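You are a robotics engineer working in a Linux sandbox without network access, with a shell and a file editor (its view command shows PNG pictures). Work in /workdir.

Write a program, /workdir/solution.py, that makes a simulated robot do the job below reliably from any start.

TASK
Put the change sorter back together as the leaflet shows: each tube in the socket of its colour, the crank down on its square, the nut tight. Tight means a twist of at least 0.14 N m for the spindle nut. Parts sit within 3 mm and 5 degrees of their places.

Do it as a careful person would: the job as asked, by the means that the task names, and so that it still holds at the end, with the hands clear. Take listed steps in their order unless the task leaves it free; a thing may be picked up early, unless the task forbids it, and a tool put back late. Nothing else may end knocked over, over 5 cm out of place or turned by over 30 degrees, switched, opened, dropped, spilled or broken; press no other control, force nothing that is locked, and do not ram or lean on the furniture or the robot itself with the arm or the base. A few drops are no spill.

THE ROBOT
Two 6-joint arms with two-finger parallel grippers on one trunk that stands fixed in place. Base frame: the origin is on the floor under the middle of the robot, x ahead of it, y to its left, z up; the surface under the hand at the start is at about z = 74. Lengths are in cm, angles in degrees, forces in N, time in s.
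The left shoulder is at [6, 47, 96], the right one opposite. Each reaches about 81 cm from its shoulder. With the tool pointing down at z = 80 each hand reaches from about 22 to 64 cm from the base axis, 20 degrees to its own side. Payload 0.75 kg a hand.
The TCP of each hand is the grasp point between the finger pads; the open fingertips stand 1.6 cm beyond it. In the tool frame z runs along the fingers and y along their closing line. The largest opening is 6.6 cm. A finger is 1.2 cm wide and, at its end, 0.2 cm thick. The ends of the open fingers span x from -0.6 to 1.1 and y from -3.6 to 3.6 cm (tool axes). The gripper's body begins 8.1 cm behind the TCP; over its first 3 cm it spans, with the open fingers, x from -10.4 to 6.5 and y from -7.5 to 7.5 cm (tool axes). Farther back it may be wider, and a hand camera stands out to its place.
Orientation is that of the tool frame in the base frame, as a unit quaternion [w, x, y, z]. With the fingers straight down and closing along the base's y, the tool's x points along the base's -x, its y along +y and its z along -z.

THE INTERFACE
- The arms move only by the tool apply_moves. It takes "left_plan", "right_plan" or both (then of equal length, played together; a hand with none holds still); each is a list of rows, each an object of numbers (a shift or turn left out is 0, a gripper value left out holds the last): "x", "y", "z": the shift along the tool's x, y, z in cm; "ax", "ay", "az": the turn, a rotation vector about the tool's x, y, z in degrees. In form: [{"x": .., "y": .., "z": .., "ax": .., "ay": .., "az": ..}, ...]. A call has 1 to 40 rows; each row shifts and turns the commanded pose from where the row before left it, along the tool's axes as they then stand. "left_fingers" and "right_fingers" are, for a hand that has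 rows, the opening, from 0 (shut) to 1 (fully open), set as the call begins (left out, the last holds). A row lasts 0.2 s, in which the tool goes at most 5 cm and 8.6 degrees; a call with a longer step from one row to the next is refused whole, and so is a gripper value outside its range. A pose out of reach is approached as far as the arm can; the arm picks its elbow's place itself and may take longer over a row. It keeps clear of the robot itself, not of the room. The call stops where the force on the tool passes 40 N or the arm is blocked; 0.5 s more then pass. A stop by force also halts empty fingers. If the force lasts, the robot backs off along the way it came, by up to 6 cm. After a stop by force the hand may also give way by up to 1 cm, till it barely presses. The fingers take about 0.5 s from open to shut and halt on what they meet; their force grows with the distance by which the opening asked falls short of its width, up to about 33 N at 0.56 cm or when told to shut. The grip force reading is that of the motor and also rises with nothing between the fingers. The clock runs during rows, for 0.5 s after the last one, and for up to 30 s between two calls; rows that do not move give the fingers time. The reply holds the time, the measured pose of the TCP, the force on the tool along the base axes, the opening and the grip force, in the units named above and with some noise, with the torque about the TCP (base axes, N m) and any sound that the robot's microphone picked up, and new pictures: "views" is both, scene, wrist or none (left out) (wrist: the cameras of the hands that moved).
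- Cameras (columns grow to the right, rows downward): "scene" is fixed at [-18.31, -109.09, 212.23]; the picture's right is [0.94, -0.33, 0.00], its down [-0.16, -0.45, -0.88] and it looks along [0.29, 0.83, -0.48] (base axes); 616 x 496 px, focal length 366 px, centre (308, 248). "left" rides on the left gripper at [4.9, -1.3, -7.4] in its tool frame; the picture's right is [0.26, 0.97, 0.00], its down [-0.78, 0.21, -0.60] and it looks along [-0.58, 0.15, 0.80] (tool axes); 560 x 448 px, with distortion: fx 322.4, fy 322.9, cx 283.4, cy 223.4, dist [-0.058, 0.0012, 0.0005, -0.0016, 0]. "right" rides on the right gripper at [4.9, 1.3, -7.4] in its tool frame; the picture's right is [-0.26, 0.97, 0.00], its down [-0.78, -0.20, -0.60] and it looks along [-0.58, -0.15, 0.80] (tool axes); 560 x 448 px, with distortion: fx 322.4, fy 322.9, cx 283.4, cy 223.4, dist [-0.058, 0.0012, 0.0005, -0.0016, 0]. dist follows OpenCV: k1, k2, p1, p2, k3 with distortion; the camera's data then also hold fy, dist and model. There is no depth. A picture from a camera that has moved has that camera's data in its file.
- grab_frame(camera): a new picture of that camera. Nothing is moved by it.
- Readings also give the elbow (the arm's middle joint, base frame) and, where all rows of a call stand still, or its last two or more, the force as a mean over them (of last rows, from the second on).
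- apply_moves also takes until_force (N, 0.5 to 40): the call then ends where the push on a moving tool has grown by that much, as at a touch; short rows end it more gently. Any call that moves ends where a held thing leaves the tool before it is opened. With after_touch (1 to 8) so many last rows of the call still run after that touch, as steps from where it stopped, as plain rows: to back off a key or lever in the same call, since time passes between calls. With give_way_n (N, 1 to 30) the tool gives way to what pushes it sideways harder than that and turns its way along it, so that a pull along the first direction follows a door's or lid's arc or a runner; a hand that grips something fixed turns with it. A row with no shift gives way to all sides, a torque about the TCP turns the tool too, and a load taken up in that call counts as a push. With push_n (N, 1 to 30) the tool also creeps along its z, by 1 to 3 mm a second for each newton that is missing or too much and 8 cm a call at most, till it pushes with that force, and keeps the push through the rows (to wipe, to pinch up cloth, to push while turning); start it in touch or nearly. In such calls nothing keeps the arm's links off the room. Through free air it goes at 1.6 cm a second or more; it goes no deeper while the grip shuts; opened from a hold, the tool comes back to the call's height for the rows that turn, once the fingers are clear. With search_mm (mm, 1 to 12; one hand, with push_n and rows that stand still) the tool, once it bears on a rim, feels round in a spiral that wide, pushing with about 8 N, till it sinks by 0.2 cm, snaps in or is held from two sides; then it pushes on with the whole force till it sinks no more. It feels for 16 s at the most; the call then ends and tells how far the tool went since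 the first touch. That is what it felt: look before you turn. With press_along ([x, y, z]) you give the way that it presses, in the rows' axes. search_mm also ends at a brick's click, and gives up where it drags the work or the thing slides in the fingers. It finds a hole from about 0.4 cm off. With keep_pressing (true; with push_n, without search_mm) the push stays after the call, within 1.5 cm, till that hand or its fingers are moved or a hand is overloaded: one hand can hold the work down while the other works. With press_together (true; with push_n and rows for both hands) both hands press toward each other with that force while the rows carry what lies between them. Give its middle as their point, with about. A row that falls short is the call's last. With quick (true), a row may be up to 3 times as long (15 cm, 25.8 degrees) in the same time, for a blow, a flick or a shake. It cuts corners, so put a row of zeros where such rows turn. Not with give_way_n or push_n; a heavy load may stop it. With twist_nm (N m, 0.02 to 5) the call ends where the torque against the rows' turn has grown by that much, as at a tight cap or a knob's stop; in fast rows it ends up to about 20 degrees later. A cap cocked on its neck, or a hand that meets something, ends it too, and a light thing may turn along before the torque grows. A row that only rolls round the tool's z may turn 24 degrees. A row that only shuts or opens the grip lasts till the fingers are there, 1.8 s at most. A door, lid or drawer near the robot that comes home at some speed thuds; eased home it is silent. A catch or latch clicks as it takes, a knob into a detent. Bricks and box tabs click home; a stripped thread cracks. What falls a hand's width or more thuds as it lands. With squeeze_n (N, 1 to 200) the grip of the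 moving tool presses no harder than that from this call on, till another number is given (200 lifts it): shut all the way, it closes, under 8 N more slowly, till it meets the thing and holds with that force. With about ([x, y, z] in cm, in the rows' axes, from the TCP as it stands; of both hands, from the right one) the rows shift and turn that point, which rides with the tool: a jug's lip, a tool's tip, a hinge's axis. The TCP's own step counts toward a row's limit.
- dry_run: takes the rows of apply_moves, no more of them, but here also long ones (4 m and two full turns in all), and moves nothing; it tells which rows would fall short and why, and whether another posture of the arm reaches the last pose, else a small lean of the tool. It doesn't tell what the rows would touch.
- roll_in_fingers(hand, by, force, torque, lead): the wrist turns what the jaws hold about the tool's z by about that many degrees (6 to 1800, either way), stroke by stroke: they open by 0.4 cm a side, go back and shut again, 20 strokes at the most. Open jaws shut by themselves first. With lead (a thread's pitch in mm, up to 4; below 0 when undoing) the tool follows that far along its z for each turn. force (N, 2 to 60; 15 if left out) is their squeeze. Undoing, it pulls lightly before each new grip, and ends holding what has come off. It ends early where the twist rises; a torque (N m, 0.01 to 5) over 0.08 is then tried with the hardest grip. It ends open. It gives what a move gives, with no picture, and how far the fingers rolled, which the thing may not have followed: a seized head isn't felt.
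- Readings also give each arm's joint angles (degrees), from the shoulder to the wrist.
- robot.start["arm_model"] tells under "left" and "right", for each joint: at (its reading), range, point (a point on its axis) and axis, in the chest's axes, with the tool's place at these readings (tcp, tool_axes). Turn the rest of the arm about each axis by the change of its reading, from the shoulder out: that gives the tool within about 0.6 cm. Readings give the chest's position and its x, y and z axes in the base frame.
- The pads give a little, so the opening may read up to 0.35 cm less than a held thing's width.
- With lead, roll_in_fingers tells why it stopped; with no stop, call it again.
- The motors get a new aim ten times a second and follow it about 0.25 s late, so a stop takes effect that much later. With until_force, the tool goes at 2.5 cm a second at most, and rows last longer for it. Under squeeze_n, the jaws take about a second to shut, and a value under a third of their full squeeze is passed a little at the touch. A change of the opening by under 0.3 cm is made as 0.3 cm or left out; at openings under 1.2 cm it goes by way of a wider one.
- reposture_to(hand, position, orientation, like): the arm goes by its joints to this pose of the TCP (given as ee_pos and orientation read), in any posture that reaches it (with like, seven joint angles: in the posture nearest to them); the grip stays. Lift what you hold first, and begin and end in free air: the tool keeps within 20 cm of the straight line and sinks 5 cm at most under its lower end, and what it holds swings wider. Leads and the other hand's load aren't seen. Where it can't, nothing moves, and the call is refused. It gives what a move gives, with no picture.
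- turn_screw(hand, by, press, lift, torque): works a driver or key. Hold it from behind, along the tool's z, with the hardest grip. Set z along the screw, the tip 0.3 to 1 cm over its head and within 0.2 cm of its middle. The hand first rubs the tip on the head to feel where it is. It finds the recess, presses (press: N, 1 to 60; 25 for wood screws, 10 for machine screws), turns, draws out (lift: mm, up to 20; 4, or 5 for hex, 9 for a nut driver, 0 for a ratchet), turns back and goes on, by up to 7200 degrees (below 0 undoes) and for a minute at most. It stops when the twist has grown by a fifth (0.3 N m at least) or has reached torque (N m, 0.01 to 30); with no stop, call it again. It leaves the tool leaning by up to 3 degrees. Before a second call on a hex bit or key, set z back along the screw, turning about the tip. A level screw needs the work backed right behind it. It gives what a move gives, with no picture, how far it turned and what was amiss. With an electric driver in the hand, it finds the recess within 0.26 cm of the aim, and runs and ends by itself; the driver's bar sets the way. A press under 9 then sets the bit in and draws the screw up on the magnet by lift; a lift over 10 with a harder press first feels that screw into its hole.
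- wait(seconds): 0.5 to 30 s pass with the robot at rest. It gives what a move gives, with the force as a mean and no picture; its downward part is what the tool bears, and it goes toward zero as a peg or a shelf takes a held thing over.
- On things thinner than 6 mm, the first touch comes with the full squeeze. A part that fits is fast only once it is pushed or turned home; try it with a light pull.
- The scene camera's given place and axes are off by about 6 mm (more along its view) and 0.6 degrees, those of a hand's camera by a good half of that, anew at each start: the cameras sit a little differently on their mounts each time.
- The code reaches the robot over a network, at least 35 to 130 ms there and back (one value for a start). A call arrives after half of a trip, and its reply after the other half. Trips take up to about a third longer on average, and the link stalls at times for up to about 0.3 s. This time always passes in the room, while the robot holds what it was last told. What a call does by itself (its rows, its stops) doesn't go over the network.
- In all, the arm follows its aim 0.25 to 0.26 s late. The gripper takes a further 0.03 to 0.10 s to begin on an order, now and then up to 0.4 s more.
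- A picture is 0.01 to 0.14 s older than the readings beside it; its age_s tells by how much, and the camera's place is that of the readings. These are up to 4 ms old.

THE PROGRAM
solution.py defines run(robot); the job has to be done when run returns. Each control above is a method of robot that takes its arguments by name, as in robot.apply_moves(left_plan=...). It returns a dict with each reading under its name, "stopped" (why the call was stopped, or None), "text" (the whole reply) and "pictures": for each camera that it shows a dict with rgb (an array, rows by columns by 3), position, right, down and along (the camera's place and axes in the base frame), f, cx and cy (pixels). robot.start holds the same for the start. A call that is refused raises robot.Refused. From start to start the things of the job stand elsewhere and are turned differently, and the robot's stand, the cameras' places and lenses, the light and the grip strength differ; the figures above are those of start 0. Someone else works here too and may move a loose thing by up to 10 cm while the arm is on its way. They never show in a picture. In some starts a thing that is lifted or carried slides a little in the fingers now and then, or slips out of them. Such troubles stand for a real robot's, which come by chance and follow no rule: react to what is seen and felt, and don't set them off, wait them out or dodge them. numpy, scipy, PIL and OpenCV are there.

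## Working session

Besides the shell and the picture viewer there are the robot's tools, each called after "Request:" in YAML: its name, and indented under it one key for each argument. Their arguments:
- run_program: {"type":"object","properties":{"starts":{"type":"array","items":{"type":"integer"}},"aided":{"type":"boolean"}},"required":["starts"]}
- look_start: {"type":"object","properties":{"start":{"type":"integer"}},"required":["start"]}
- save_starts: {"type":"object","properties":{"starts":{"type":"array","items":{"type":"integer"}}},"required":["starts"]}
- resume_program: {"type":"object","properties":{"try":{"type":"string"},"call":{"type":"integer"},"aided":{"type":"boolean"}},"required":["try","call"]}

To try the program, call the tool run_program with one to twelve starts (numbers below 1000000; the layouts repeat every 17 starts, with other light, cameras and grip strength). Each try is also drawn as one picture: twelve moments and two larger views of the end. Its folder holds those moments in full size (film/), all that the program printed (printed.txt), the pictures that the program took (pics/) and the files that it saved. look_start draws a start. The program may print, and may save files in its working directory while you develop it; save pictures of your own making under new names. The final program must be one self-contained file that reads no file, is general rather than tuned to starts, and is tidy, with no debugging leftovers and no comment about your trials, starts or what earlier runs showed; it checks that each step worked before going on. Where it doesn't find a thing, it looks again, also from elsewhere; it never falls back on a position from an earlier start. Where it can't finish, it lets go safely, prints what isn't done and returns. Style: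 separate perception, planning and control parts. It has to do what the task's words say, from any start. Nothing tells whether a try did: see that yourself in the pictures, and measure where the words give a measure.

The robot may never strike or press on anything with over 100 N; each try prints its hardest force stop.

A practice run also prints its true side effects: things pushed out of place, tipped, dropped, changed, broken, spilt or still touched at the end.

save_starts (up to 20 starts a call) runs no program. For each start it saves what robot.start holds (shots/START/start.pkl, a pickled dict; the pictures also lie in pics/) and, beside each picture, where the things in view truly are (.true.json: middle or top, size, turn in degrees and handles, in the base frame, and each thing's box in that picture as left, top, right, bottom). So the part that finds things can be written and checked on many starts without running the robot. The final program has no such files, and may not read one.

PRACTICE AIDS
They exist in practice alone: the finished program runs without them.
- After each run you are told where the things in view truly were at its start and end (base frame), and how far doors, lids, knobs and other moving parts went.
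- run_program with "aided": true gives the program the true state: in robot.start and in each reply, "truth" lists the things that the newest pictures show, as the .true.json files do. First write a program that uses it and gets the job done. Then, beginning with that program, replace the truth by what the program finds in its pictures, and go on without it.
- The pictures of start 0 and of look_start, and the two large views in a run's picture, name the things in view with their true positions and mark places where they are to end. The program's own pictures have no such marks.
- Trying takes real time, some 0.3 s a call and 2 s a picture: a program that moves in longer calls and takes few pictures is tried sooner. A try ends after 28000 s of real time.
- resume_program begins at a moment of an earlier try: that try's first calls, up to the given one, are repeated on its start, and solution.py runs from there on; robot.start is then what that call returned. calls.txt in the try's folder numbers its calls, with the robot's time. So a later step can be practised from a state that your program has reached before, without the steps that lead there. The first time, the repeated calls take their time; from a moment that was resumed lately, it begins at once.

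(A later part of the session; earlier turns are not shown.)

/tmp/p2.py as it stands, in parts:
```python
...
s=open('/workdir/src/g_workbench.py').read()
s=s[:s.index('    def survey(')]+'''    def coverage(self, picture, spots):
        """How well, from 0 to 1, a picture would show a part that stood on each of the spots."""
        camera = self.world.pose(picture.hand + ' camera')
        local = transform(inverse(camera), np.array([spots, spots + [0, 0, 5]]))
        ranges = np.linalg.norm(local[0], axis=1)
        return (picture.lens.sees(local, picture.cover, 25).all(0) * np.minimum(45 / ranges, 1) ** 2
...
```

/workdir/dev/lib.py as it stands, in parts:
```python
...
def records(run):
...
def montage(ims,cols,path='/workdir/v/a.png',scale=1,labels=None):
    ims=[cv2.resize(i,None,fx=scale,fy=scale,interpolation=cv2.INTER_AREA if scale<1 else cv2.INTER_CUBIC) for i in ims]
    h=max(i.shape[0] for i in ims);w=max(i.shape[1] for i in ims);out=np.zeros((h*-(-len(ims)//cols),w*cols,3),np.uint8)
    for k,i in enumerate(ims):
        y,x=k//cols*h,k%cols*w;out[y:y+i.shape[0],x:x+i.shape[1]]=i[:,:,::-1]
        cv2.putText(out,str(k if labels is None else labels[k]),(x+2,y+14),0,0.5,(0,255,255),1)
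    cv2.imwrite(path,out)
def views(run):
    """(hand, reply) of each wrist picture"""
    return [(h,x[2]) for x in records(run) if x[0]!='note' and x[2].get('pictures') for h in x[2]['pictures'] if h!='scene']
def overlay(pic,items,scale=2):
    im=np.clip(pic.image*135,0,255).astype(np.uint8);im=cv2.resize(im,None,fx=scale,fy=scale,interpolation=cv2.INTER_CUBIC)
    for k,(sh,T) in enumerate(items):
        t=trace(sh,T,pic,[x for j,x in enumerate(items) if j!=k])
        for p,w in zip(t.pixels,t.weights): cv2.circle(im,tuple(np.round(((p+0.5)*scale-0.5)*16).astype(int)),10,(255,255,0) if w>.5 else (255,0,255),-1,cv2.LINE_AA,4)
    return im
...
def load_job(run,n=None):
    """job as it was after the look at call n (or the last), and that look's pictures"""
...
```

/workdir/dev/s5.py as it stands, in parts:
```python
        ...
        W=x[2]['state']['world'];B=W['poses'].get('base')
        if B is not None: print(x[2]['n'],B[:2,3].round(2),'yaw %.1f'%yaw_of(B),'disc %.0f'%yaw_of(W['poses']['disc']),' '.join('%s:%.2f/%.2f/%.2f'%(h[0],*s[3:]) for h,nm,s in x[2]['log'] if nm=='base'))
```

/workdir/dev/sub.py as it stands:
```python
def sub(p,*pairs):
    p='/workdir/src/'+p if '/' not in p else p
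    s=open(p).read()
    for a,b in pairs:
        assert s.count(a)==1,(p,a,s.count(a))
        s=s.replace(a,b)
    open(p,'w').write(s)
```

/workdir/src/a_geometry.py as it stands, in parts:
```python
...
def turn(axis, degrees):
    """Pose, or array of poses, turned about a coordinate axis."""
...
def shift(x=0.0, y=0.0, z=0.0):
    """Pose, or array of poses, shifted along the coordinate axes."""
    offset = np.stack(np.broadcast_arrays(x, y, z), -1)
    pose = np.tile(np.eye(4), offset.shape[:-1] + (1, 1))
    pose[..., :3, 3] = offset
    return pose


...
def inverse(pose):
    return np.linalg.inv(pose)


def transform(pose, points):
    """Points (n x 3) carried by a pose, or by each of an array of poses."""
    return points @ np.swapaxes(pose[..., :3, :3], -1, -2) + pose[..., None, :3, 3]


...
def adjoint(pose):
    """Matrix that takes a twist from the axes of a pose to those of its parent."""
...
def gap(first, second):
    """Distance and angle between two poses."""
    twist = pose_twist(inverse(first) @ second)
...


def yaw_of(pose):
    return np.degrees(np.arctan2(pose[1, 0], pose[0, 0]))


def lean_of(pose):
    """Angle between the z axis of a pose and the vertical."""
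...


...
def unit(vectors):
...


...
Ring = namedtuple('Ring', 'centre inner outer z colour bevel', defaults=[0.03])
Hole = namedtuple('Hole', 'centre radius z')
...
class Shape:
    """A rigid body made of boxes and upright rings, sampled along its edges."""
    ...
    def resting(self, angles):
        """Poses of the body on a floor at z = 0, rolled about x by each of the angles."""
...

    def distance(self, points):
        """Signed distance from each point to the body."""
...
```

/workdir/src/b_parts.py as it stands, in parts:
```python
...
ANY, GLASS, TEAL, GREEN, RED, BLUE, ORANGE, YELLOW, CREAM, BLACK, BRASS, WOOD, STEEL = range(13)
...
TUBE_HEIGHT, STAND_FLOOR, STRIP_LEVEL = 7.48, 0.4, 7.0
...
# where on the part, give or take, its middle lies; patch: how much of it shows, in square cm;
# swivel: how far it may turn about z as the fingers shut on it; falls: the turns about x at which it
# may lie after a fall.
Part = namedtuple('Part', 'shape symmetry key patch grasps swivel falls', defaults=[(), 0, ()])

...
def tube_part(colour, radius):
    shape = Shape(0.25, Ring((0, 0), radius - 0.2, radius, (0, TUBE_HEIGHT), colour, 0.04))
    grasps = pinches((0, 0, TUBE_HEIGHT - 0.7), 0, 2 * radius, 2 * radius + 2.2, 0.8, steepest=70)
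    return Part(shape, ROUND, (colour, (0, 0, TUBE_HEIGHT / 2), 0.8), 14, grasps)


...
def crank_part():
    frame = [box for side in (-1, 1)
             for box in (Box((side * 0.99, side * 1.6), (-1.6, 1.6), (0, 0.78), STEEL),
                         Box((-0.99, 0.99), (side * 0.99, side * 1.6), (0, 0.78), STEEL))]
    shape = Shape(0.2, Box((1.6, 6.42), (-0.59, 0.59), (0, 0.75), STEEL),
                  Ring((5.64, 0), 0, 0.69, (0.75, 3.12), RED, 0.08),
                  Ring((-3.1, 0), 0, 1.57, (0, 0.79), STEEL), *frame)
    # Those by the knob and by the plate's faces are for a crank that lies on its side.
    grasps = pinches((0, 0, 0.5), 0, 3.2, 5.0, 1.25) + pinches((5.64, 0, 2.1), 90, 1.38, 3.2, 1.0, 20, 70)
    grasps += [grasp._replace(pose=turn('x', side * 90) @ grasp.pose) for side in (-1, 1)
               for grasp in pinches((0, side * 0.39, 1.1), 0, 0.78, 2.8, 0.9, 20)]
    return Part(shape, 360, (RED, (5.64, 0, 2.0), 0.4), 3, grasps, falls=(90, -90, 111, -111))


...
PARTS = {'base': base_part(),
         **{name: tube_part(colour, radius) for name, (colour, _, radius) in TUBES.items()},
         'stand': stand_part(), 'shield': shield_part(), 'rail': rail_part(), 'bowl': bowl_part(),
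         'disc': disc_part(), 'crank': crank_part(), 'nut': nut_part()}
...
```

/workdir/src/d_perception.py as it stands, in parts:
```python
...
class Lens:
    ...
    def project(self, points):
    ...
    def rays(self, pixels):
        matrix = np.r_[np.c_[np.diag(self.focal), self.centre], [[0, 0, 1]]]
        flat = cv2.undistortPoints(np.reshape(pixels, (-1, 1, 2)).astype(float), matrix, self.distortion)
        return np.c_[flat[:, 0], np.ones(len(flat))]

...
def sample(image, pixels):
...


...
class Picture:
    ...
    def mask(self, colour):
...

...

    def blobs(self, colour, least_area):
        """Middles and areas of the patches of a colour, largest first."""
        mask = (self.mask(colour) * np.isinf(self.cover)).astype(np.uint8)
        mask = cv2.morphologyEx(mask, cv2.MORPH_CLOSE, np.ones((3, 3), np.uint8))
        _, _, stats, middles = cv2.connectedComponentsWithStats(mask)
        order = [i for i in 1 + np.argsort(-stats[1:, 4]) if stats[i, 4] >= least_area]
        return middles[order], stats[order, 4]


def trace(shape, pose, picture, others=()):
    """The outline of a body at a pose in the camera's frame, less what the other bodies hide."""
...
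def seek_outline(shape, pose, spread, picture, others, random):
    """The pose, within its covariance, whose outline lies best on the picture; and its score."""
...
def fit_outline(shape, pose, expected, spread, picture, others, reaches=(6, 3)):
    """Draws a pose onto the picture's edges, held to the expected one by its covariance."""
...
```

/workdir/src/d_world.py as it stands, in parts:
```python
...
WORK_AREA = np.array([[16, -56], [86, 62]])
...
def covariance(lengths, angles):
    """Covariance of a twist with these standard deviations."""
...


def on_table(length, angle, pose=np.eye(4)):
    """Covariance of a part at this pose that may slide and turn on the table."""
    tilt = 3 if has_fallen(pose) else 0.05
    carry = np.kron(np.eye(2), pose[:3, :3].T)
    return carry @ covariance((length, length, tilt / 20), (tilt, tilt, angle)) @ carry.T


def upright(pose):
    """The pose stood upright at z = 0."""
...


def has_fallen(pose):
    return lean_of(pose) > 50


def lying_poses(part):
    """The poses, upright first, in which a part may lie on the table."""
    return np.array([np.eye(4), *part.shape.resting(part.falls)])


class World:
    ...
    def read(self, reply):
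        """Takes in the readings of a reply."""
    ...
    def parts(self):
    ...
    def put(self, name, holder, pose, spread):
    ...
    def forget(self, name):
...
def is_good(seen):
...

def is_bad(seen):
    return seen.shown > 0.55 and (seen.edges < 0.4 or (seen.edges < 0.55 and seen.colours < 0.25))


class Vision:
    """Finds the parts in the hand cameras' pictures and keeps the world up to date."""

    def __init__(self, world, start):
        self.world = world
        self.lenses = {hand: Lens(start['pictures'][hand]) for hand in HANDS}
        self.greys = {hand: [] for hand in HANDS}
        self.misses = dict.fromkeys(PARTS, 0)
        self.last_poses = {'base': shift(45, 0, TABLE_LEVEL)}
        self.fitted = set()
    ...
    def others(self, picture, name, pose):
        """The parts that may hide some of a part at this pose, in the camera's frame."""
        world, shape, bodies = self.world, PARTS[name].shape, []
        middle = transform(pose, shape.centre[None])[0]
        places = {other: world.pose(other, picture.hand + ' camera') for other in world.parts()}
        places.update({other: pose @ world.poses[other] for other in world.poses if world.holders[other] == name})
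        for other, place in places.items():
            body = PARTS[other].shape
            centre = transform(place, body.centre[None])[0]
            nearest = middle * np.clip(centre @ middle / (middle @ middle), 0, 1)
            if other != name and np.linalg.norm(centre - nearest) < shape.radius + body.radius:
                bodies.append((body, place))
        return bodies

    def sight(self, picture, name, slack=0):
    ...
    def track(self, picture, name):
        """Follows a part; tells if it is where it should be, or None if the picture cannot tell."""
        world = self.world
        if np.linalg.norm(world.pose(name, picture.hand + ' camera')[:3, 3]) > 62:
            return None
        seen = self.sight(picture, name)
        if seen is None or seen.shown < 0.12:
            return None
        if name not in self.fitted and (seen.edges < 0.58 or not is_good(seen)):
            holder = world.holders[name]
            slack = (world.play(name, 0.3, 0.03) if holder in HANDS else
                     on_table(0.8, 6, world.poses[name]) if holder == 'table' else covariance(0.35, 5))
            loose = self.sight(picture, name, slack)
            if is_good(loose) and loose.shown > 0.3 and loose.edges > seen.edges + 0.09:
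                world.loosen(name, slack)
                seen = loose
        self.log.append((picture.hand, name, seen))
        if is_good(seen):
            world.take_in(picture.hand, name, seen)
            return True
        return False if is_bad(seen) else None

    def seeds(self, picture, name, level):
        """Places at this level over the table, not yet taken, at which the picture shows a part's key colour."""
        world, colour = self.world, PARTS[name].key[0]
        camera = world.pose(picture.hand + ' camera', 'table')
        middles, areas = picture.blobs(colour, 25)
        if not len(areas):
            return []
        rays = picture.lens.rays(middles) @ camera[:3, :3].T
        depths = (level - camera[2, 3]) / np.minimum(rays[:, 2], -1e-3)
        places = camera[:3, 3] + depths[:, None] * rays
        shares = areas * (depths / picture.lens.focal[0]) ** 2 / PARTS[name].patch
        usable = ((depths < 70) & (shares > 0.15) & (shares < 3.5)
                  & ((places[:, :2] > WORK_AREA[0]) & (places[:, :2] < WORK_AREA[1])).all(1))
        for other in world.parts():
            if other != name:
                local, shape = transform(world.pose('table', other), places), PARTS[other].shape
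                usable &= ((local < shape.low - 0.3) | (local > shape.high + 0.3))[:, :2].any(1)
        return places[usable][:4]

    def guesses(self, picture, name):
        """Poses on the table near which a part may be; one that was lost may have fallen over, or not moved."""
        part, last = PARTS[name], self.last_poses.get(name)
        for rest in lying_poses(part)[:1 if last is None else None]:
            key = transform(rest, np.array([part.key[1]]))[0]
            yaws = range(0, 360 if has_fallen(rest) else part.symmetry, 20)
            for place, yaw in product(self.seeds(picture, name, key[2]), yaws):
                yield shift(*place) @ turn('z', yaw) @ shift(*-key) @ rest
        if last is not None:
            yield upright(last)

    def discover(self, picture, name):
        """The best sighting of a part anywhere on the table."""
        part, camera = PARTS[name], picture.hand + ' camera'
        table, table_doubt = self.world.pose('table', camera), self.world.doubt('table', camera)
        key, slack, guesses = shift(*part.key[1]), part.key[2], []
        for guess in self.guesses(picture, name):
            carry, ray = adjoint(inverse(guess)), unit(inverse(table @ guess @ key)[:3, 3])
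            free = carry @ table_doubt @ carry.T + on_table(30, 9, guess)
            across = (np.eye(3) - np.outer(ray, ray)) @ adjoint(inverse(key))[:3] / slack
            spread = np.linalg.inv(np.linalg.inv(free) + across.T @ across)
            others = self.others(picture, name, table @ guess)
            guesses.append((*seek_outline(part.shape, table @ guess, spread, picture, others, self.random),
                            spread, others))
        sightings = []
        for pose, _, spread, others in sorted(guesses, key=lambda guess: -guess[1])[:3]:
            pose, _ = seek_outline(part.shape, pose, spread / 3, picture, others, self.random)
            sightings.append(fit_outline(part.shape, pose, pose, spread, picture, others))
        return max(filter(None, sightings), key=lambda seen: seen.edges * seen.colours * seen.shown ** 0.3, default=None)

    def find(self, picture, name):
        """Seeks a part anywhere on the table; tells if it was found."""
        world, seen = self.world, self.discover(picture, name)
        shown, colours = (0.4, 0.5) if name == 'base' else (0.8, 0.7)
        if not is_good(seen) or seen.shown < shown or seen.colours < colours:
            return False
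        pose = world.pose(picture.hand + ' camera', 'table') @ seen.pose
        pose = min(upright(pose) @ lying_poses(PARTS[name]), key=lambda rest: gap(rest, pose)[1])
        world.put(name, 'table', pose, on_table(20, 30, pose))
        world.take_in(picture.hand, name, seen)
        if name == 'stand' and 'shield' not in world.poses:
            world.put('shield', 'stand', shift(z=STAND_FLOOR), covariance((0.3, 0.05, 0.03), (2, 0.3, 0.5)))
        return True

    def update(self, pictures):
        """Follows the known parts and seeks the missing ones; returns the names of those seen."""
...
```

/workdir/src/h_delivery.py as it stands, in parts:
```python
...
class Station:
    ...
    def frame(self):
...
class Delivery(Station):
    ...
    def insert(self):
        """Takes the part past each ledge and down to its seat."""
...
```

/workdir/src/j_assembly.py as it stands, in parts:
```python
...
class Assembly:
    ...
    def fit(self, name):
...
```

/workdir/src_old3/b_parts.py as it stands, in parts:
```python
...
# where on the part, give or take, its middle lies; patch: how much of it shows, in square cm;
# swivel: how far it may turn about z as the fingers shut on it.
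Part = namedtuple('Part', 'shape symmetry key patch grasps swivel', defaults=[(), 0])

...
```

```bash
cd /workdir && python3 - <<'E'
import sys;sys.path.insert(0,'dev')
from sub import sub
sub('b_parts.py',
("""# swivel: how far it may turn about z as the fingers shut on it; falls: the turns about x at which it
# may lie after a fall.
Part = namedtuple('Part', 'shape symmetry key patch grasps swivel falls', defaults=[(), 0, ()])""",
"""# swivel: how far it may turn about z as the fingers shut on it.
Part = namedtuple('Part', 'shape symmetry key patch grasps swivel', defaults=[(), 0])"""),
("""    shape = Shape(0.25, Ring((0, 0), radius - 0.2, radius, (0, TUBE_HEIGHT), colour, 0.04))""",
"""    shape = Shape(0.25, Ring((0, 0), 0, radius, (0, TUBE_HEIGHT), colour, 0.04),
                  Hole((0, 0), radius - 0.2, TUBE_HEIGHT))"""),
(", 3, grasps, falls=(90, -90, 111, -111))",", 3, grasps)"))
sub('d_world.py',
("""    tilt = 3 if has_fallen(pose) else 0.05
""","""    tilt = 0.05 if is_standing(pose) else 3
"""),
("""def has_fallen(pose):
    return lean_of(pose) > 50


def lying_poses(part):
    \"\"\"The poses, upright first, in which a part may lie on the table.\"\"\"
    return np.array([np.eye(4), *part.shape.resting(part.falls)])
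""","""def is_standing(pose):
    \"\"\"Whether a part at this pose over the table stands on it as it should.\"\"\"
    return lean_of(pose) < 5 and abs(pose[2, 3]) < 0.3
"""),
("""class Vision:
""","""def in_line_with(shape, pose, bodies):
    \"\"\"Those of the bodies, in a camera's frame, that may hide some of a body at this pose.\"\"\"
    middle, chosen = transform(pose, shape.centre[None])[0], []
    for body, place in bodies:
        centre = transform(place, body.centre[None])[0]
        nearest = middle * np.clip(centre @ middle / (middle @ middle), 0, 1)
        if np.linalg.norm(centre - nearest) < shape.radius + body.radius:
            chosen.append((body, place))
    return chosen


class Search:
    \"\"\"Seeks a lost part in any pose, on the table or on other things, in pictures from different places.\"\"\"

    # camera: its pose over the table; rays: to the patches of the part's key colour; areas: theirs, 1 cm away.
    View = namedtuple('View', 'picture camera rays areas')
    CAMERA_ERROR = covariance(0.12, 0.3)

    def __init__(self, world, name, random):
        self.world, self.part, self.random = world, PARTS[name], random
        self.origin, self.views = world.pose(name, 'table')[:3, 3], []
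        rolls = range(0, 360 if self.part.symmetry == 360 else 181, 30)
        pitches = (0, -22, 22) if self.part.symmetry > 90 else (0,)
        self.turns = np.array([turn('z', yaw) @ turn('y', pitch) @ turn('x', roll)
                               for yaw, pitch, roll in product(range(0, 360, 20), pitches, rolls)])

    def bodies(self, frame=np.eye(4)):
        \"\"\"The known parts, seen from this pose over the table.\"\"\"
        return [(PARTS[name].shape, inverse(frame) @ self.world.pose(name, 'table')) for name in self.world.parts()]

    def room(self, points):
        \"\"\"Least distance from the points to the table and to the known parts.\"\"\"
        return min(points[:, 2].min(), *(shape.distance(transform(inverse(pose), points)).min()
                                         for shape, pose in self.bodies()))

    def seeds(self):
        \"\"\"Points, and their covariances, at which the newest rays cross earlier ones; the likeliest first.\"\"\"
        new, slack, crossings = self.views[0], self.part.key[2] + 0.2, []
        for old in self.views[1:]:
            eyes = np.array([new.camera[:3, 3], old.camera[:3, 3]])
            for i, j in product(range(len(new.rays)), range(len(old.rays))):
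                rays = np.array([new.rays[i], old.rays[j]])
                across = np.eye(3) - rays[:, None] * rays[:, :, None]
                doubt = np.linalg.pinv(across.sum(0))
                point = doubt @ np.einsum('kij,kj->i', across, eyes)
                miss = np.linalg.norm(across[0] @ (point - eyes[0]))
                shares = np.array([new.areas[i], old.areas[j]]) * ((point - eyes) ** 2).sum(1) / self.part.patch
                if rays[0] @ rays[1] < 0.975 and miss < 1.5 * slack and -1.5 < point[2] < 24 and shares.max() > 0.1:
                    cost = (miss / slack + np.abs(np.log(shares)).mean() + np.linalg.norm(point - self.origin) / 15
                            + 2 * (self.room(point[None] + [0, 0, 0.1]) < 0.6 < point[2]))
                    crossings.append((cost, point, doubt * slack ** 2))
        seeds = []
        for _, point, doubt in sorted(crossings, key=lambda crossing: crossing[0]):
            if all(np.linalg.norm(point - other) > 3 for other, _ in seeds):
                seeds.append((point, doubt))
        return seeds[:2]

    def guesses(self, point, doubt):
        \"\"\"The poses about a seed, with their covariances, that best match the newest picture.\"\"\"
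        shape, key, view = self.part.shape, shift(*self.part.key[1]), self.views[0]
        poses = shift(*point) @ self.turns @ inverse(key)
        lowest = transform(poses, shape.samples)[..., 2].min(1)
        others = in_line_with(shape, inverse(view.camera) @ poses[0], self.bodies(view.camera))
        guesses = []
        for pose in poses[lowest > -0.2 * shape.radius - 1.5 * doubt[2, 2] ** 0.5]:
            spread = covariance(0, 9)
            spread[:3, :3] = pose[:3, :3].T @ doubt @ pose[:3, :3]
            spread = adjoint(key) @ spread @ adjoint(key).T
            pose, score = seek_outline(shape, inverse(view.camera) @ pose, spread, view.picture, others, self.random)
            guesses.append((score, view.camera @ pose, spread))
        return [guess[1:] for guess in sorted(guesses, key=lambda guess: -guess[0])[:16]]

    def refine(self, pose, spread):
        \"\"\"Fits a guess to all the pictures, twice over; returns it with its covariance and the last sightings.\"\"\"
        shape = self.part.shape
        for widening in (1, 0.3):
            doubt, sightings = widening * spread, []
            for picture, camera, _, _ in self.views[::-1]:
                expected, doubt = inverse(camera) @ pose, doubt + self.CAMERA_ERROR
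                others = in_line_with(shape, expected, self.bodies(camera))
                near, score = seek_outline(shape, expected, doubt, picture, others, self.random)
                seen = fit_outline(shape, near, expected, doubt, picture, others) if np.isfinite(score) else None
                if seen:
                    sightings.append(seen)
                    if is_good(seen):
                        pose, doubt = camera @ seen.pose, np.linalg.inv(np.linalg.inv(doubt) + seen.information)
        return pose, doubt, sightings

    def add(self, picture):
        \"\"\"Takes in a picture; returns the part's pose over the table and its covariance, once they are known.\"\"\"
        camera = self.world.pose(picture.hand + ' camera', 'table')
        middles, areas = picture.blobs(self.part.key[0], 25)
        if not len(areas):
            return None
        rays = unit(picture.lens.rays(middles[:8])) @ camera[:3, :3].T
        self.views = [self.View(picture, camera, rays, areas[:8] / picture.lens.focal.prod()), *self.views[:2]]
        fits = [self.refine(*guess) for seed in self.seeds() for guess in self.guesses(*seed)]
        self.fits = fits
        fits = [fit for fit in fits if abs(self.room(transform(fit[0], self.part.shape.edges[:, :3]))) < 0.5]
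        if fits:
            pose, doubt, sightings = max(fits, key=lambda fit: sum(map(worth_of, fit[2])))
            if sum(is_good(seen) and worth_of(seen) > 0.33 for seen in sightings) >= 2 and not any(map(is_bad, sightings)):
                return pose, doubt
        return None


class Vision:
"""),
("""def is_bad(seen):
    return seen.shown > 0.55 and (seen.edges < 0.4 or (seen.edges < 0.55 and seen.colours < 0.25))
""","""def is_bad(seen):
    if seen.shown < 0.55:
        return seen.shown > 0.3 and seen.edges < 0.25
    return seen.edges < 0.4 or (seen.edges < 0.55 and seen.colours < 0.25)


def worth_of(seen):
    return seen.edges * seen.colours * seen.shown ** 0.3
"""),
("""        world, shape, bodies = self.world, PARTS[name].shape, []
        middle = transform(pose, shape.centre[None])[0]
        places = {other: world.pose(other, picture.hand + ' camera') for other in world.parts()}
        places.update({other: pose @ world.poses[other] for other in world.poses if world.holders[other] == name})
        for other, place in places.items():
            body = PARTS[other].shape
            centre = transform(place, body.centre[None])[0]
            nearest = middle * np.clip(centre @ middle / (middle @ middle), 0, 1)
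            if other != name and np.linalg.norm(centre - nearest) < shape.radius + body.radius:
                bodies.append((body, place))
        return bodies
""","""        world = self.world
        places = {other: world.pose(other, picture.hand + ' camera') for other in world.parts() if other != name}
        places.update({other: pose @ world.poses[other] for other in world.poses if world.holders[other] == name})
        return in_line_with(PARTS[name].shape, pose, [(PARTS[other].shape, place) for other, place in places.items()])
"""),
("""        \"\"\"Poses on the table near which a part may be; one that was lost may have fallen over, or not moved.\"\"\"
        part, last = PARTS[name], self.last_poses.get(name)
        for rest in lying_poses(part)[:1 if last is None else None]:
            key = transform(rest, np.array([part.key[1]]))[0]
            yaws = range(0, 360 if has_fallen(rest) else part.symmetry, 20)
            for place, yaw in product(self.seeds(picture, name, key[2]), yaws):
                yield shift(*place) @ turn('z', yaw) @ shift(*-key) @ rest
        if last is not None:
            yield upright(last)
""","""        \"\"\"Poses on the table near which a part may stand; one that was lost may not have moved.\"\"\"
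        part, key = PARTS[name], np.array(PARTS[name].key[1])
        for place, yaw in product(self.seeds(picture, name, key[2]), range(0, part.symmetry, 20)):
            yield shift(*place) @ turn('z', yaw) @ shift(*-key)
        if name in self.last_poses:
            yield upright(self.last_poses[name])
"""),
("key=lambda seen: seen.edges * seen.colours * seen.shown ** 0.3, default=None)","key=worth_of, default=None)"),
("""        pose = world.pose(picture.hand + ' camera', 'table') @ seen.pose
        pose = min(upright(pose) @ lying_poses(PARTS[name]), key=lambda rest: gap(rest, pose)[1])
        world.put(name, 'table', pose, on_table(20, 30, pose))
""","""        world.put(name, 'table', upright(world.pose(picture.hand + ' camera', 'table') @ seen.pose), on_table(20, 30))
"""),
)
E
cat > dev/t_search.py <<'E'
from lib import *
# usage: t_search.py run name first_look n_looks
run,name=sys.argv[1:3];lo,cnt=map(int,sys.argv[3:5])
R=records(run);ns=[x[2]['n'] for x in R if x[0]=='note' and x[1]=='look' and x[2]['n']>=lo][:cnt]
_rec=records;records=lambda r:R
import lib;lib.records=records
S=None;ims=[]
for n in ns:
    j,pics=load_job(run,n);w=j.world;v=j.bench.vision
    if S is None:
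        if name not in w.poses: w.put(name,'table',inverse(w.pose('table'))@v.last_poses[name],0)
        S=Search(w,name,np.random.default_rng(0))
    if name in w.poses: w.forget(name)
    S.world=w
    for p in pics:
        t=time.time();S.fits=[];r=S.add(p);print(n,p.hand,'%.1fs'%(time.time()-t),'FOUND' if r else '',[s[0].round(1) for s in S.seeds()] if S.views else '')
        F=sorted(S.fits,key=lambda f:-sum(map(worth_of,f[2])))
        for f in F[:5]: print('    ',f[0][:3,3],'z',f[0][:3,2],'yaw %.0f room %.2f'%(yaw_of(f[0]),S.room(transform(f[0],S.part.shape.edges[:,:3]))),'%.2f'%sum(map(worth_of,f[2])),['%.2f/%.2f/%.2f'%s[3:] for s in f[2]])
        cam=w.pose(p.hand+' camera','table')
        if F:
            T=inverse(cam)@(r[0] if r else F[0][0]);im=overlay(p,[(PARTS[name].shape,T)],3);c=(p.lens.project(transform(T,PARTS[name].shape.centre[None]))[0]*3).astype(int)
            x,y=np.clip(c-[280,220],0,[1680-560,1344-440]);ims.append(im[y:y+440,x:x+560])
        else: ims.append(overlay(p,[],1))
montage(ims,3)
E
cd dev; python3 t_search.py 035_start61 shield 128 6
```

```text
131 left 0.0s  []
133 left 9.8s  [array([49.6, 16. , 15.9]), array([46.9, 19.8, 23.8])]
     [49.78  8.47 -3.23] z [-0.03  0.37  0.93] yaw -176 room -3.36 1.03 ['1.00/0.60/1.00', '1.00/0.47/0.94']
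     [50.16  7.82 -3.27] z [-0.06  0.43  0.9 ] yaw -175 room -3.54 0.85 ['1.00/0.37/0.98', '1.00/0.52/0.94']
     [50.15  4.98  3.35] z [-0.11  0.99  0.07] yaw -174 room -0.51 0.82 ['0.92/0.51/0.96', '0.84/0.39/0.92']
     [48.57 18.27  0.35] z [ 0.06 -0.77  0.63] yaw 15 room -1.49 0.82 ['0.92/0.52/0.94', '0.84/0.37/0.94']
     [48.9  16.92 -0.88] z [ 0.09 -0.77  0.63] yaw 5 room -1.35 0.79 ['0.85/0.48/0.99', '0.85/0.39/0.91']
135 left 9.8s FOUND [array([44.9, 25.5, 14.7]), array([42.9, 24.6, -0.2])]
     [55.09 24.08  2.56] z [-0.96  0.28 -0.08] yaw -106 room -0.08 2.11 ['1.00/0.70/0.99', '1.00/0.72/0.99', '1.00/0.73/0.97']
     [55.09 24.08  2.54] z [-0.96  0.28 -0.08] yaw -106 room -0.08 2.11 ['1.00/0.70/0.99', '1.00/0.72/0.99', '1.00/0.73/0.97']
     [55.09 24.08  2.58] z [-0.96  0.28 -0.09] yaw -106 room -0.07 2.11 ['1.00/0.70/0.99', '1.00/0.72/0.99', '0.99/0.73/0.97']
     [55.07 24.07  2.76] z [-0.95  0.28 -0.12] yaw -106 room -0.14 2.09 ['0.98/0.67/1.00', '1.00/0.71/1.00', '0.98/0.73/0.99']
     [41.82 28.05  0.56] z [ 0.94 -0.28  0.2 ] yaw 74 room -0.10 2.07 ['0.95/0.70/0.98', '0.99/0.69/0.99', '0.98/0.72/1.00']
138 right 0.0s  []
140 right 9.6s  [array([ 67.5, -11.3,   3.5]), array([ 69.2, -10.8,   6.9])]
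     [70.87 -1.7   2.23] z [ 0.05 -0.79 -0.61] yaw -144 room -7.05 1.01 ['1.00/0.72/0.98', '1.00/0.39/0.76']
     [ 73.31 -13.02  -8.09] z [-0.08  0.79  0.61] yaw 37 room -12.70 0.99 ['1.00/0.70/0.96', '0.71/0.46/0.78']
     [ 72.55 -13.25  -7.01] z [-0.06  0.82  0.57] yaw -146 room -11.83 0.97 ['1.00/0.72/0.98', '0.71/0.42/0.71']
     [70.97 -2.21 -0.  ] z [ 0.15 -0.87 -0.48] yaw 33 room -8.52 0.94 ['1.00/0.72/0.78', '1.00/0.49/0.78']
     [64.61 -2.93  8.58] z [ 0.18 -0.73 -0.65] yaw 57 room -1.49 0.83 ['0.81/0.39/0.52', '1.00/0.73/0.87']
142 right 8.5s  [array([44.7, -9. , 17.5]), array([ 41.9, -11.6,  19.7])]
     [ 41.79 -12.73  11.74] z [-0.11  0.67  0.73] yaw -91 room 0.01 0.73 ['0.68/0.16/0.53', '0.17/0.60/0.60', '0.88/0.58/0.80']
     [ 41.78 -14.81  14.71] z [-0.11  0.71  0.7 ] yaw 90 room 0.13 0.70 ['0.77/0.14/0.49', '0.17/0.58/0.60', '0.85/0.49/0.93']
     [ 45.84 -12.76   9.06] z [-0.54  0.67  0.5 ] yaw -100 room -1.27 0.46 ['0.71/0.29/0.51', '0.34/0.19/0.60', '0.70/0.42/0.66']
     [41.95 -5.49  4.74] z [0.69 0.43 0.59] yaw 79 room -0.88 0.37 ['0.41/0.22/0.15', '0.40/0.32/0.54', '0.50/0.26/1.00']
     [ 47.35 -12.71   9.82] z [-0.73  0.44  0.53] yaw -91 room -0.73 0.36 ['0.85/0.24/0.46', '0.85/0.17/0.92', '0.71/0.27/0.41']
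```

View /workdir/v/a.png

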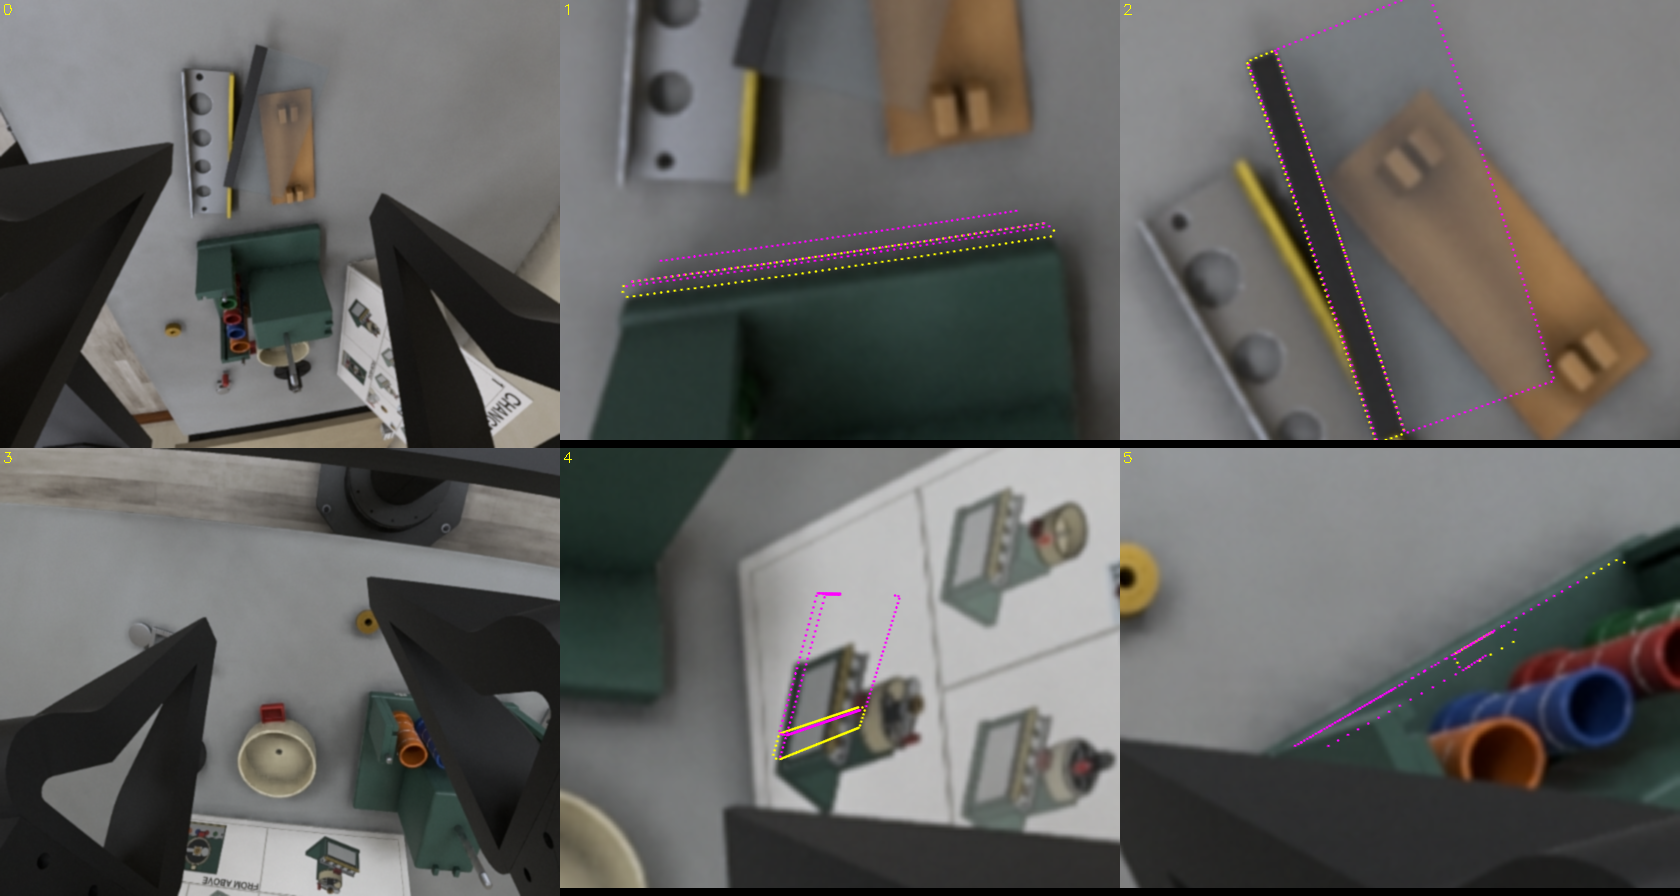

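```bash
cd /workdir/dev && cat > t_tmp.py <<'E'
from lib import *
import lib
run='035_start61';R=records(run);lib.records=lambda r:R
ims=[]
for n in (131,133,135):
    j,pics=load_job(run,n);w=j.world;p=pics[0]
    m,a=p.blobs(BLACK,25);cam=w.pose(p.hand+' camera','table')
    c=transform(inverse(cam),np.array([[48.4,26,2.0]]));px=p.lens.project(c)[0];print(n,px,np.linalg.norm(c),cam[:3,3])
    print(np.c_[m,a,a*(np.linalg.norm(c)/322)**2/14][:10])
    im=overlay(p,[],1);im[(p.mask(BLACK)*np.isinf(p.cover))>0]=(255,0,0);ims.append(im)
    t=cv2.GaussianBlur(p.image,(0,0),1.5);t=(t[...,2]-t[...,0])/t.sum(2);ims.append(np.repeat(np.clip(128+t*2500,0,255).astype(np.uint8)[...,None],3,2))
montage(ims[::2]+ims[1::2],3)
E
python3 t_tmp.py
```

```text
131 [241.66 125.79] 36.74256943634506 [47.39 40.26 35.85]
[[ 270.9   283.32 8618.      8.02]
 [  96.4   413.87 4627.      4.3 ]
 [ 244.5   116.52 2238.      2.08]
 [ 278.98  424.23 1497.      1.39]
 [ 192.65  132.63  897.      0.83]
 [ 230.33  341.65  510.      0.47]
 [  13.45  153.58  292.      0.27]
 [ 356.27  369.93  164.      0.15]
 [ 358.33  316.17  135.      0.13]
 [ 362.99  270.58   76.      0.07]]
133 [254.2  256.92] 37.81639443506598 [48.32 30.31 39.57]
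[[ 274.2   409.11 6336.      6.24]
 [ 255.64  266.82 2608.      2.57]
 [ 207.38  281.47 1152.      1.13]
 [ 250.13  431.72  198.      0.2 ]
 [ 297.35  246.73   26.      0.03]]
135 [352.77 122.22] 42.33092618954723 [37.29 23.21 42.75]
[[  216.72   342.81 11456.      14.14]
 [  117.64   412.99  7730.       9.54]
 [  503.35   226.13  5187.       6.4 ]
 [   23.71   125.76  3172.       3.92]
 [  351.94   119.77  1662.       2.05]
 [  323.08   159.83   404.       0.5 ]
 [  352.18   210.98    98.       0.12]]
```

View /workdir/v/a.png

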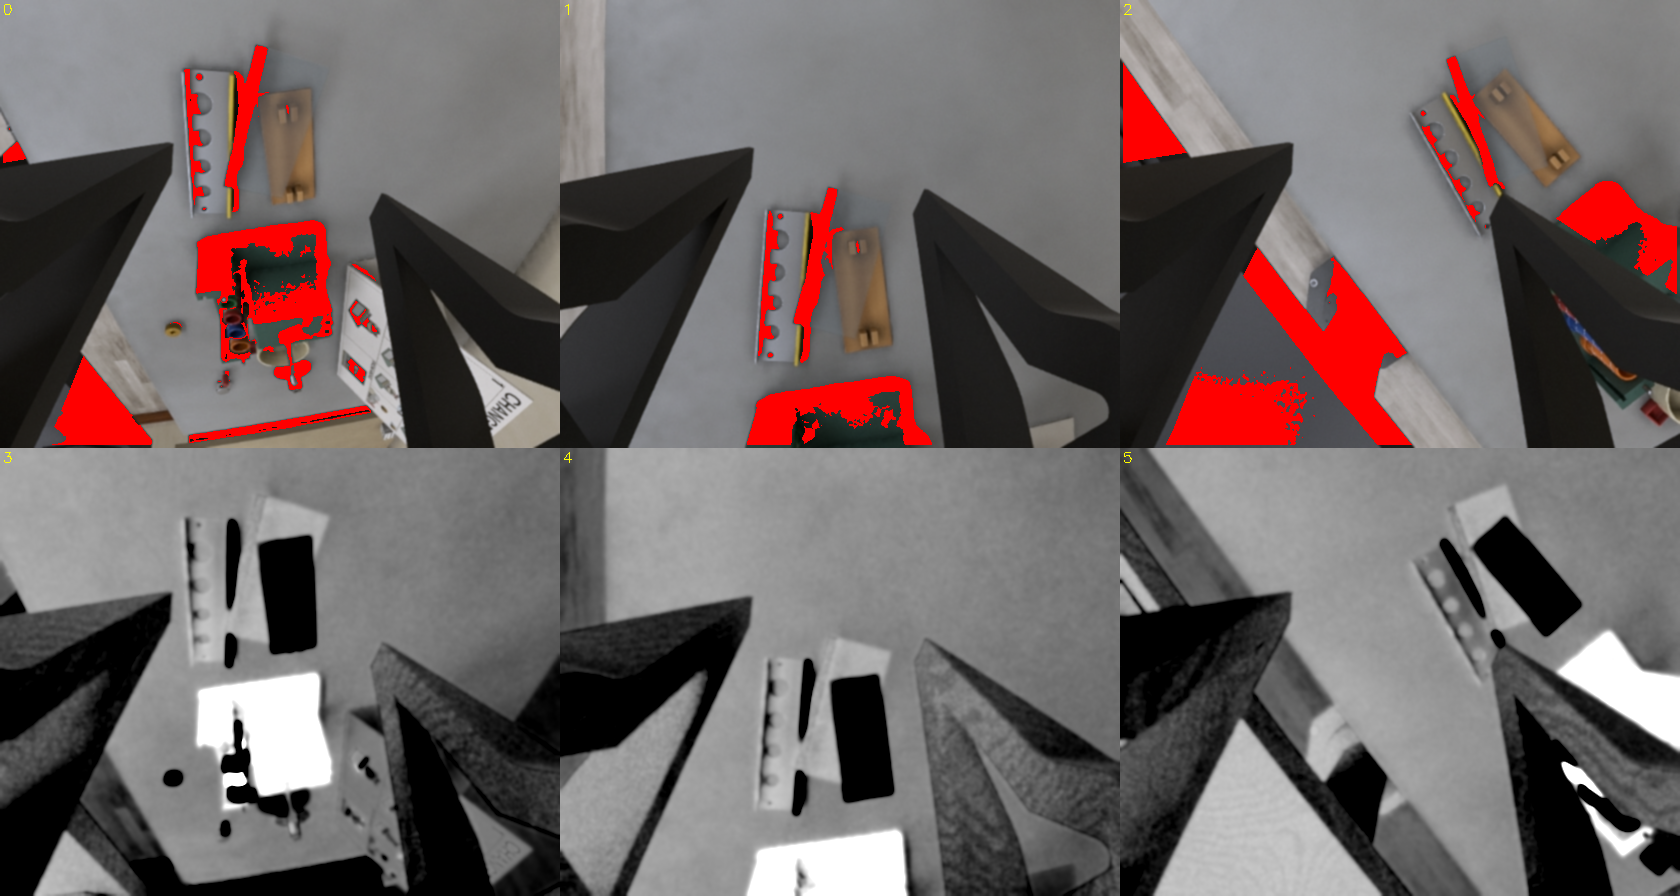

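```bash
cd /workdir && python3 - <<'E'
import re
p='src/d_world.py';s=open(p).read()
a=s.index('class Search:');b=s.index('class Vision:')
s=s[:a]+'''class Search:
    """Seeks a lost part in any pose, on the table or on other things, in pictures from different places."""

    # camera: its pose over the table; rays: to the patches of the part's key colour; areas: theirs, at 1 cm;
    # tint: how blue the bare table looks at each pixel.
    View = namedtuple('View', 'picture camera rays areas tint')
    CAMERA_ERROR = covariance(0.12, 0.3)

    def __init__(self, world, name, random):
        self.world, self.part, self.random = world, PARTS[name], random
        self.origin, self.views, self.bodies = world.pose(name, 'table')[:2, 3], [], []
        rolls = range(0, 360 if self.part.symmetry == 360 else 181, 30)
        pitches = (0, -22, 22) if self.part.symmetry > 90 else (0,)
        self.turns = np.array([turn('z', yaw) @ turn('y', pitch) @ turn('x', roll)
                               for yaw, pitch, roll in product(range(0, 360, 20), pitches, rolls)])

    def others(self, view, pose):
        """The known parts that may hide the lost one at this pose, in the camera's frame."""
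        table = inverse(view.camera)
        return in_line_with(self.part.shape, table @ pose, [(shape, table @ place) for shape, place in self.bodies])

    def room(self, points):
        """Least distance from the points to the table and to the known parts."""
        return min(points[:, 2].min(),
                   *(shape.distance(transform(inverse(pose), points)).min() for shape, pose in self.bodies))

    def view_of(self, picture):
        camera = self.world.pose(picture.hand + ' camera', 'table')
        bare = np.isinf(picture.cover).astype(np.uint8)
        for shape, pose in self.bodies:
            points = transform(inverse(camera) @ pose, shape.samples)
            if unit(points)[:, 2].max() > 0.55:
                cv2.fillConvexPoly(bare, cv2.convexHull(picture.lens.project(points).astype(np.int32)), 0)
        bare = cv2.erode(bare, np.ones((7, 7), np.uint8))
        middles, areas = (np.concatenate([column[:6] for column in columns]) for columns in
                          zip(picture.blobs(self.part.key[0]), picture.blobs(self.part.key[0], bare)))
        red, green, blue = cv2.split(cv2.GaussianBlur(picture.image, (0, 0), 1.5))
        return self.View(picture, camera, unit(picture.lens.rays(middles)) @ camera[:3, :3].T,
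                         areas / picture.lens.focal.prod(), np.where(bare, (blue - red) / (red + green + blue), np.nan))

    def seeds(self):
        """Points, with their covariances, at which the newest rays cross earlier ones; the likeliest first."""
        new, slack, crossings = self.views[0], self.part.key[2] + 0.2, []
        for old in self.views[1:]:
            eyes = np.array([new.camera[:3, 3], old.camera[:3, 3]])
            for i, j in product(range(len(new.rays)), range(len(old.rays))):
                rays = np.array([new.rays[i], old.rays[j]])
                across = np.eye(3) - rays[:, None] * rays[:, :, None]
                doubt = np.linalg.pinv(across.sum(0))
                point = doubt @ np.einsum('kij,kj->i', across, eyes)
                miss = np.linalg.norm(across[0] @ (point - eyes[0]))
                shares = np.array([new.areas[i], old.areas[j]]) * ((point - eyes) ** 2).sum(1) / self.part.patch
                if (rays[0] @ rays[1] < 0.98 and miss < 1.5 * slack and -2 < point[2] < 24 and shares.max() > 0.1
                        and (point[:2] > WORK_AREA[0] - 5).all() and (point[:2] < WORK_AREA[1] + 5).all()):
                    cost = (miss / slack + np.abs(np.log(shares)).mean() + abs(self.room(point[None]) - 1.5) / 3
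                            + np.linalg.norm(point[:2] - self.origin) / 12)
                    crossings.append((cost, point, doubt * slack ** 2))
        seeds = []
        for _, point, doubt in sorted(crossings, key=lambda crossing: crossing[0]):
            if all(np.linalg.norm(point - other) > 2 * slack for other, _ in seeds):
                seeds.append((point, doubt))
        return seeds[:3]

    def glass_worth(self, view, pose):
        """How well the glass of the part at this pose, if it has any, matches a faint blue on the table."""
        if GLASS not in self.part.shape.boxes[:, 7]:
            return 0
        found = trace(self.part.shape, inverse(view.camera) @ pose, view.picture)
        glass = found.colours == GLASS
        if not glass.any():
            return 0
        inner, outer = sample(view.tint, found.pixels[glass] + np.multiply.outer([-6, 6], found.normals[glass]))
        return 0.5 * np.nansum(np.clip((inner - outer) / 0.012 - 0.3, -1, 1)) / glass.sum()

    def guesses(self, point, doubt):
        """The poses about a seed, with their covariances, that best match the newest picture."""
        shape, key, view = self.part.shape, shift(*self.part.key[1]), self.views[0]
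        poses = shift(*point) @ self.turns @ inverse(key)
        lowest = transform(poses, shape.samples)[..., 2].min(1)
        guesses = []
        for pose in poses[lowest > -0.2 * shape.radius - 1.5 * doubt[2, 2] ** 0.5]:
            spread = covariance(0, 9)
            spread[:3, :3] = pose[:3, :3].T @ doubt @ pose[:3, :3]
            spread = adjoint(key) @ spread @ adjoint(key).T
            near, score = seek_outline(shape, inverse(view.camera) @ pose, spread, view.picture,
                                       self.others(view, pose), self.random)
            guesses.append((score + self.glass_worth(view, view.camera @ near), view.camera @ near, spread))
        return [guess[1:] for guess in sorted(guesses, key=lambda guess: -guess[0])[:16]]

    def refine(self, pose, spread):
        """Fits a guess to all the pictures, twice over; returns its worth, pose, covariance and sightings."""
        shape = self.part.shape
        for widening in (1, 0.3):
            doubt, sightings = widening * spread, []
            for view in self.views[::-1]:
                expected, doubt = inverse(view.camera) @ pose, doubt + self.CAMERA_ERROR
                others = self.others(view, pose)
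                near, score = seek_outline(shape, expected, doubt, view.picture, others, self.random)
                seen = fit_outline(shape, near, expected, doubt, view.picture, others) if np.isfinite(score) else None
                sightings += [seen] if seen else []
                if is_good(seen):
                    pose, doubt = view.camera @ seen.pose, np.linalg.inv(np.linalg.inv(doubt) + seen.information)
        worth = sum(map(worth_of, sightings)) + sum(self.glass_worth(view, pose) for view in self.views)
        return worth, pose, doubt, sightings

    def add(self, picture):
        """Takes in a picture; returns the part's pose over the table and its covariance, once they are known."""
        self.bodies = [(PARTS[name].shape, self.world.pose(name, 'table')) for name in self.world.parts()]
        self.views = [self.view_of(picture), *self.views[:2]]
        fits = [self.refine(*guess) for seed in self.seeds() for guess in self.guesses(*seed)]
        self.fits = fits
        resting = [fit for fit in fits if abs(self.room(transform(fit[1], self.part.shape.edges[:, :3]))) < 0.5]
        _, pose, doubt, sightings = max(resting, key=lambda fit: fit[0], default=(0, None, None, []))
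        sure = sum(is_good(seen) and worth_of(seen) > 0.33 for seen in sightings) >= 2
        return (pose, doubt) if sure and not any(map(is_bad, sightings)) else None


'''+s[b:]
s=s.replace("middles, areas = picture.blobs(colour, 25)","middles, areas = picture.blobs(colour)")
s=s.replace("""        if not len(areas):
            return []
        rays = picture""","""        rays = picture""")
open(p,'w').write(s)
import sys;sys.path.insert(0,'dev')
from sub import sub
sub('d_perception.py',
('''    def blobs(self, colour, least_area):
        """Middles and areas of the patches of a colour, largest first."""
        mask = (self.mask(colour) * np.isinf(self.cover)).astype(np.uint8)''',
'''    def blobs(self, colour, within=1):
        """Middles and areas of the patches of a colour, largest first."""
        mask = (self.mask(colour) * np.isinf(self.cover) * within).astype(np.uint8)'''),
("stats[i, 4] >= least_area]","stats[i, 4] >= 25]"),
("""        matrix = np.r_[np.c_[np.diag(self.focal), self.centre], [[0, 0, 1]]]
""","""        if not len(pixels):
            return np.zeros((0, 3))
        matrix = np.r_[np.c_[np.diag(self.focal), self.centre], [[0, 0, 1]]]
"""))
sub('/workdir/dev/t_search.py',("key=lambda f:-sum(map(worth_of,f[2])))","key=lambda f:-f[0]);F=[(f[1],f[0],f[3]) for f in F]"),("'%.2f'%sum(map(worth_of,f[2]))","'%.2f'%f[1]"))
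E
cd dev; python3 t_search.py 035_start61 shield 128 3 & python3 t_search.py 035_start68 "quarter tube" 33 4 > /tmp/o2; wait; cat /tmp/o2
```

```text
131 left 0.0s  []
133 left 17.5s FOUND [array([51. , 27.9,  4.4]), array([49.6, 16. , 15.9]), array([46.9, 19.8, 23.8])]
     [55.17 24.1   2.37] z [-0.96  0.28 -0.03] yaw -106 room -0.01 1.79 ['0.98/0.67/0.99', '1.00/0.70/0.99']
     [55.16 24.09  2.52] z [-0.96  0.28 -0.07] yaw -106 room -0.03 1.78 ['1.00/0.70/0.99', '1.00/0.72/0.99']
     [55.16 24.09  2.55] z [-0.96  0.28 -0.07] yaw -106 room -0.04 1.78 ['1.00/0.70/0.99', '1.00/0.72/0.99']
     [55.16 24.09  2.53] z [-0.96  0.28 -0.07] yaw -106 room -0.03 1.78 ['1.00/0.70/0.99', '1.00/0.72/0.99']
     [55.16 24.09  2.51] z [-0.96  0.28 -0.06] yaw -106 room -0.02 1.78 ['1.00/0.70/0.99', '1.00/0.72/0.99']
135 left 14.4s FOUND [array([48.9, 28.1,  2.7]), array([42.8, 24. ,  3.4]), array([42.9, 24.6, -0.2])]
     [55.09 24.08  2.55] z [-0.96  0.28 -0.08] yaw -106 room -0.08 2.70 ['1.00/0.70/0.99', '1.00/0.72/0.99', '1.00/0.73/0.97']
     [55.09 24.08  2.55] z [-0.96  0.28 -0.08] yaw -106 room -0.08 2.70 ['1.00/0.70/0.99', '1.00/0.72/0.99', '0.99/0.73/0.97']
     [55.09 24.08  2.57] z [-0.96  0.28 -0.08] yaw -106 room -0.08 2.70 ['1.00/0.70/0.99', '1.00/0.72/0.99', '0.99/0.73/0.97']
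     [55.09 24.08  2.56] z [-0.96  0.28 -0.08] yaw -106 room -0.07 2.70 ['1.00/0.70/0.99', '1.00/0.72/0.99', '0.99/0.73/0.97']
     [55.09 24.08  2.55] z [-0.96  0.28 -0.08] yaw -106 room -0.07 2.69 ['1.00/0.70/0.99', '1.00/0.72/0.99', '1.00/0.73/0.97']
40 left 0.0s  []
42 left 1.9s FOUND [array([42.6, 18.9,  6.8])]
     [43.65 18.37 10.07] z [-0.34  0.14 -0.93] yaw -117 room 0.03 1.36 ['0.95/0.75/1.00', '1.00/0.62/1.00']
     [40.99 19.7   2.96] z [ 0.36 -0.18  0.92] yaw 77 room -0.03 1.33 ['0.92/0.72/1.00', '1.00/0.63/1.00']
     [43.63 18.4  10.24] z [-0.3   0.11 -0.95] yaw -108 room -0.08 1.27 ['1.00/0.71/0.97', '1.00/0.57/1.00']
     [43.33 18.16 11.69] z [ 0.09  0.15 -0.98] yaw 98 room 1.10 1.03 ['0.97/0.41/0.65', '1.00/0.77/1.00']
     [43.33 18.17 11.67] z [ 0.09  0.11 -0.99] yaw -144 room 1.08 1.01 ['1.00/0.41/0.59', '1.00/0.77/1.00']
44 left 4.3s FOUND [array([42.6, 18.9,  7.6])]
     [43.65 18.49  9.94] z [-0.35  0.17 -0.92] yaw -89 room -0.02 1.99 ['0.93/0.75/1.00', '1.00/0.63/1.00', '0.86/0.67/0.97']
     [43.64 18.52 10.  ] z [-0.34  0.15 -0.93] yaw -140 room 0.02 1.98 ['0.92/0.74/1.00', '1.00/0.63/1.00', '0.87/0.67/0.97']
     [43.66 18.47  9.9 ] z [-0.36  0.18 -0.92] yaw -119 room -0.04 1.97 ['0.92/0.74/0.99', '1.00/0.63/1.00', '0.87/0.68/0.97']
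     [43.62 18.57 10.05] z [-0.32  0.12 -0.94] yaw 51 room 0.06 1.97 ['1.00/0.78/0.97', '1.00/0.58/1.00', '0.89/0.66/0.98']
     [40.97 19.78  2.95] z [ 0.36 -0.18  0.92] yaw 57 room -0.09 1.96 ['0.91/0.72/1.00', '0.99/0.63/1.00', '0.90/0.68/0.97']
47 right 0.0s  []
```

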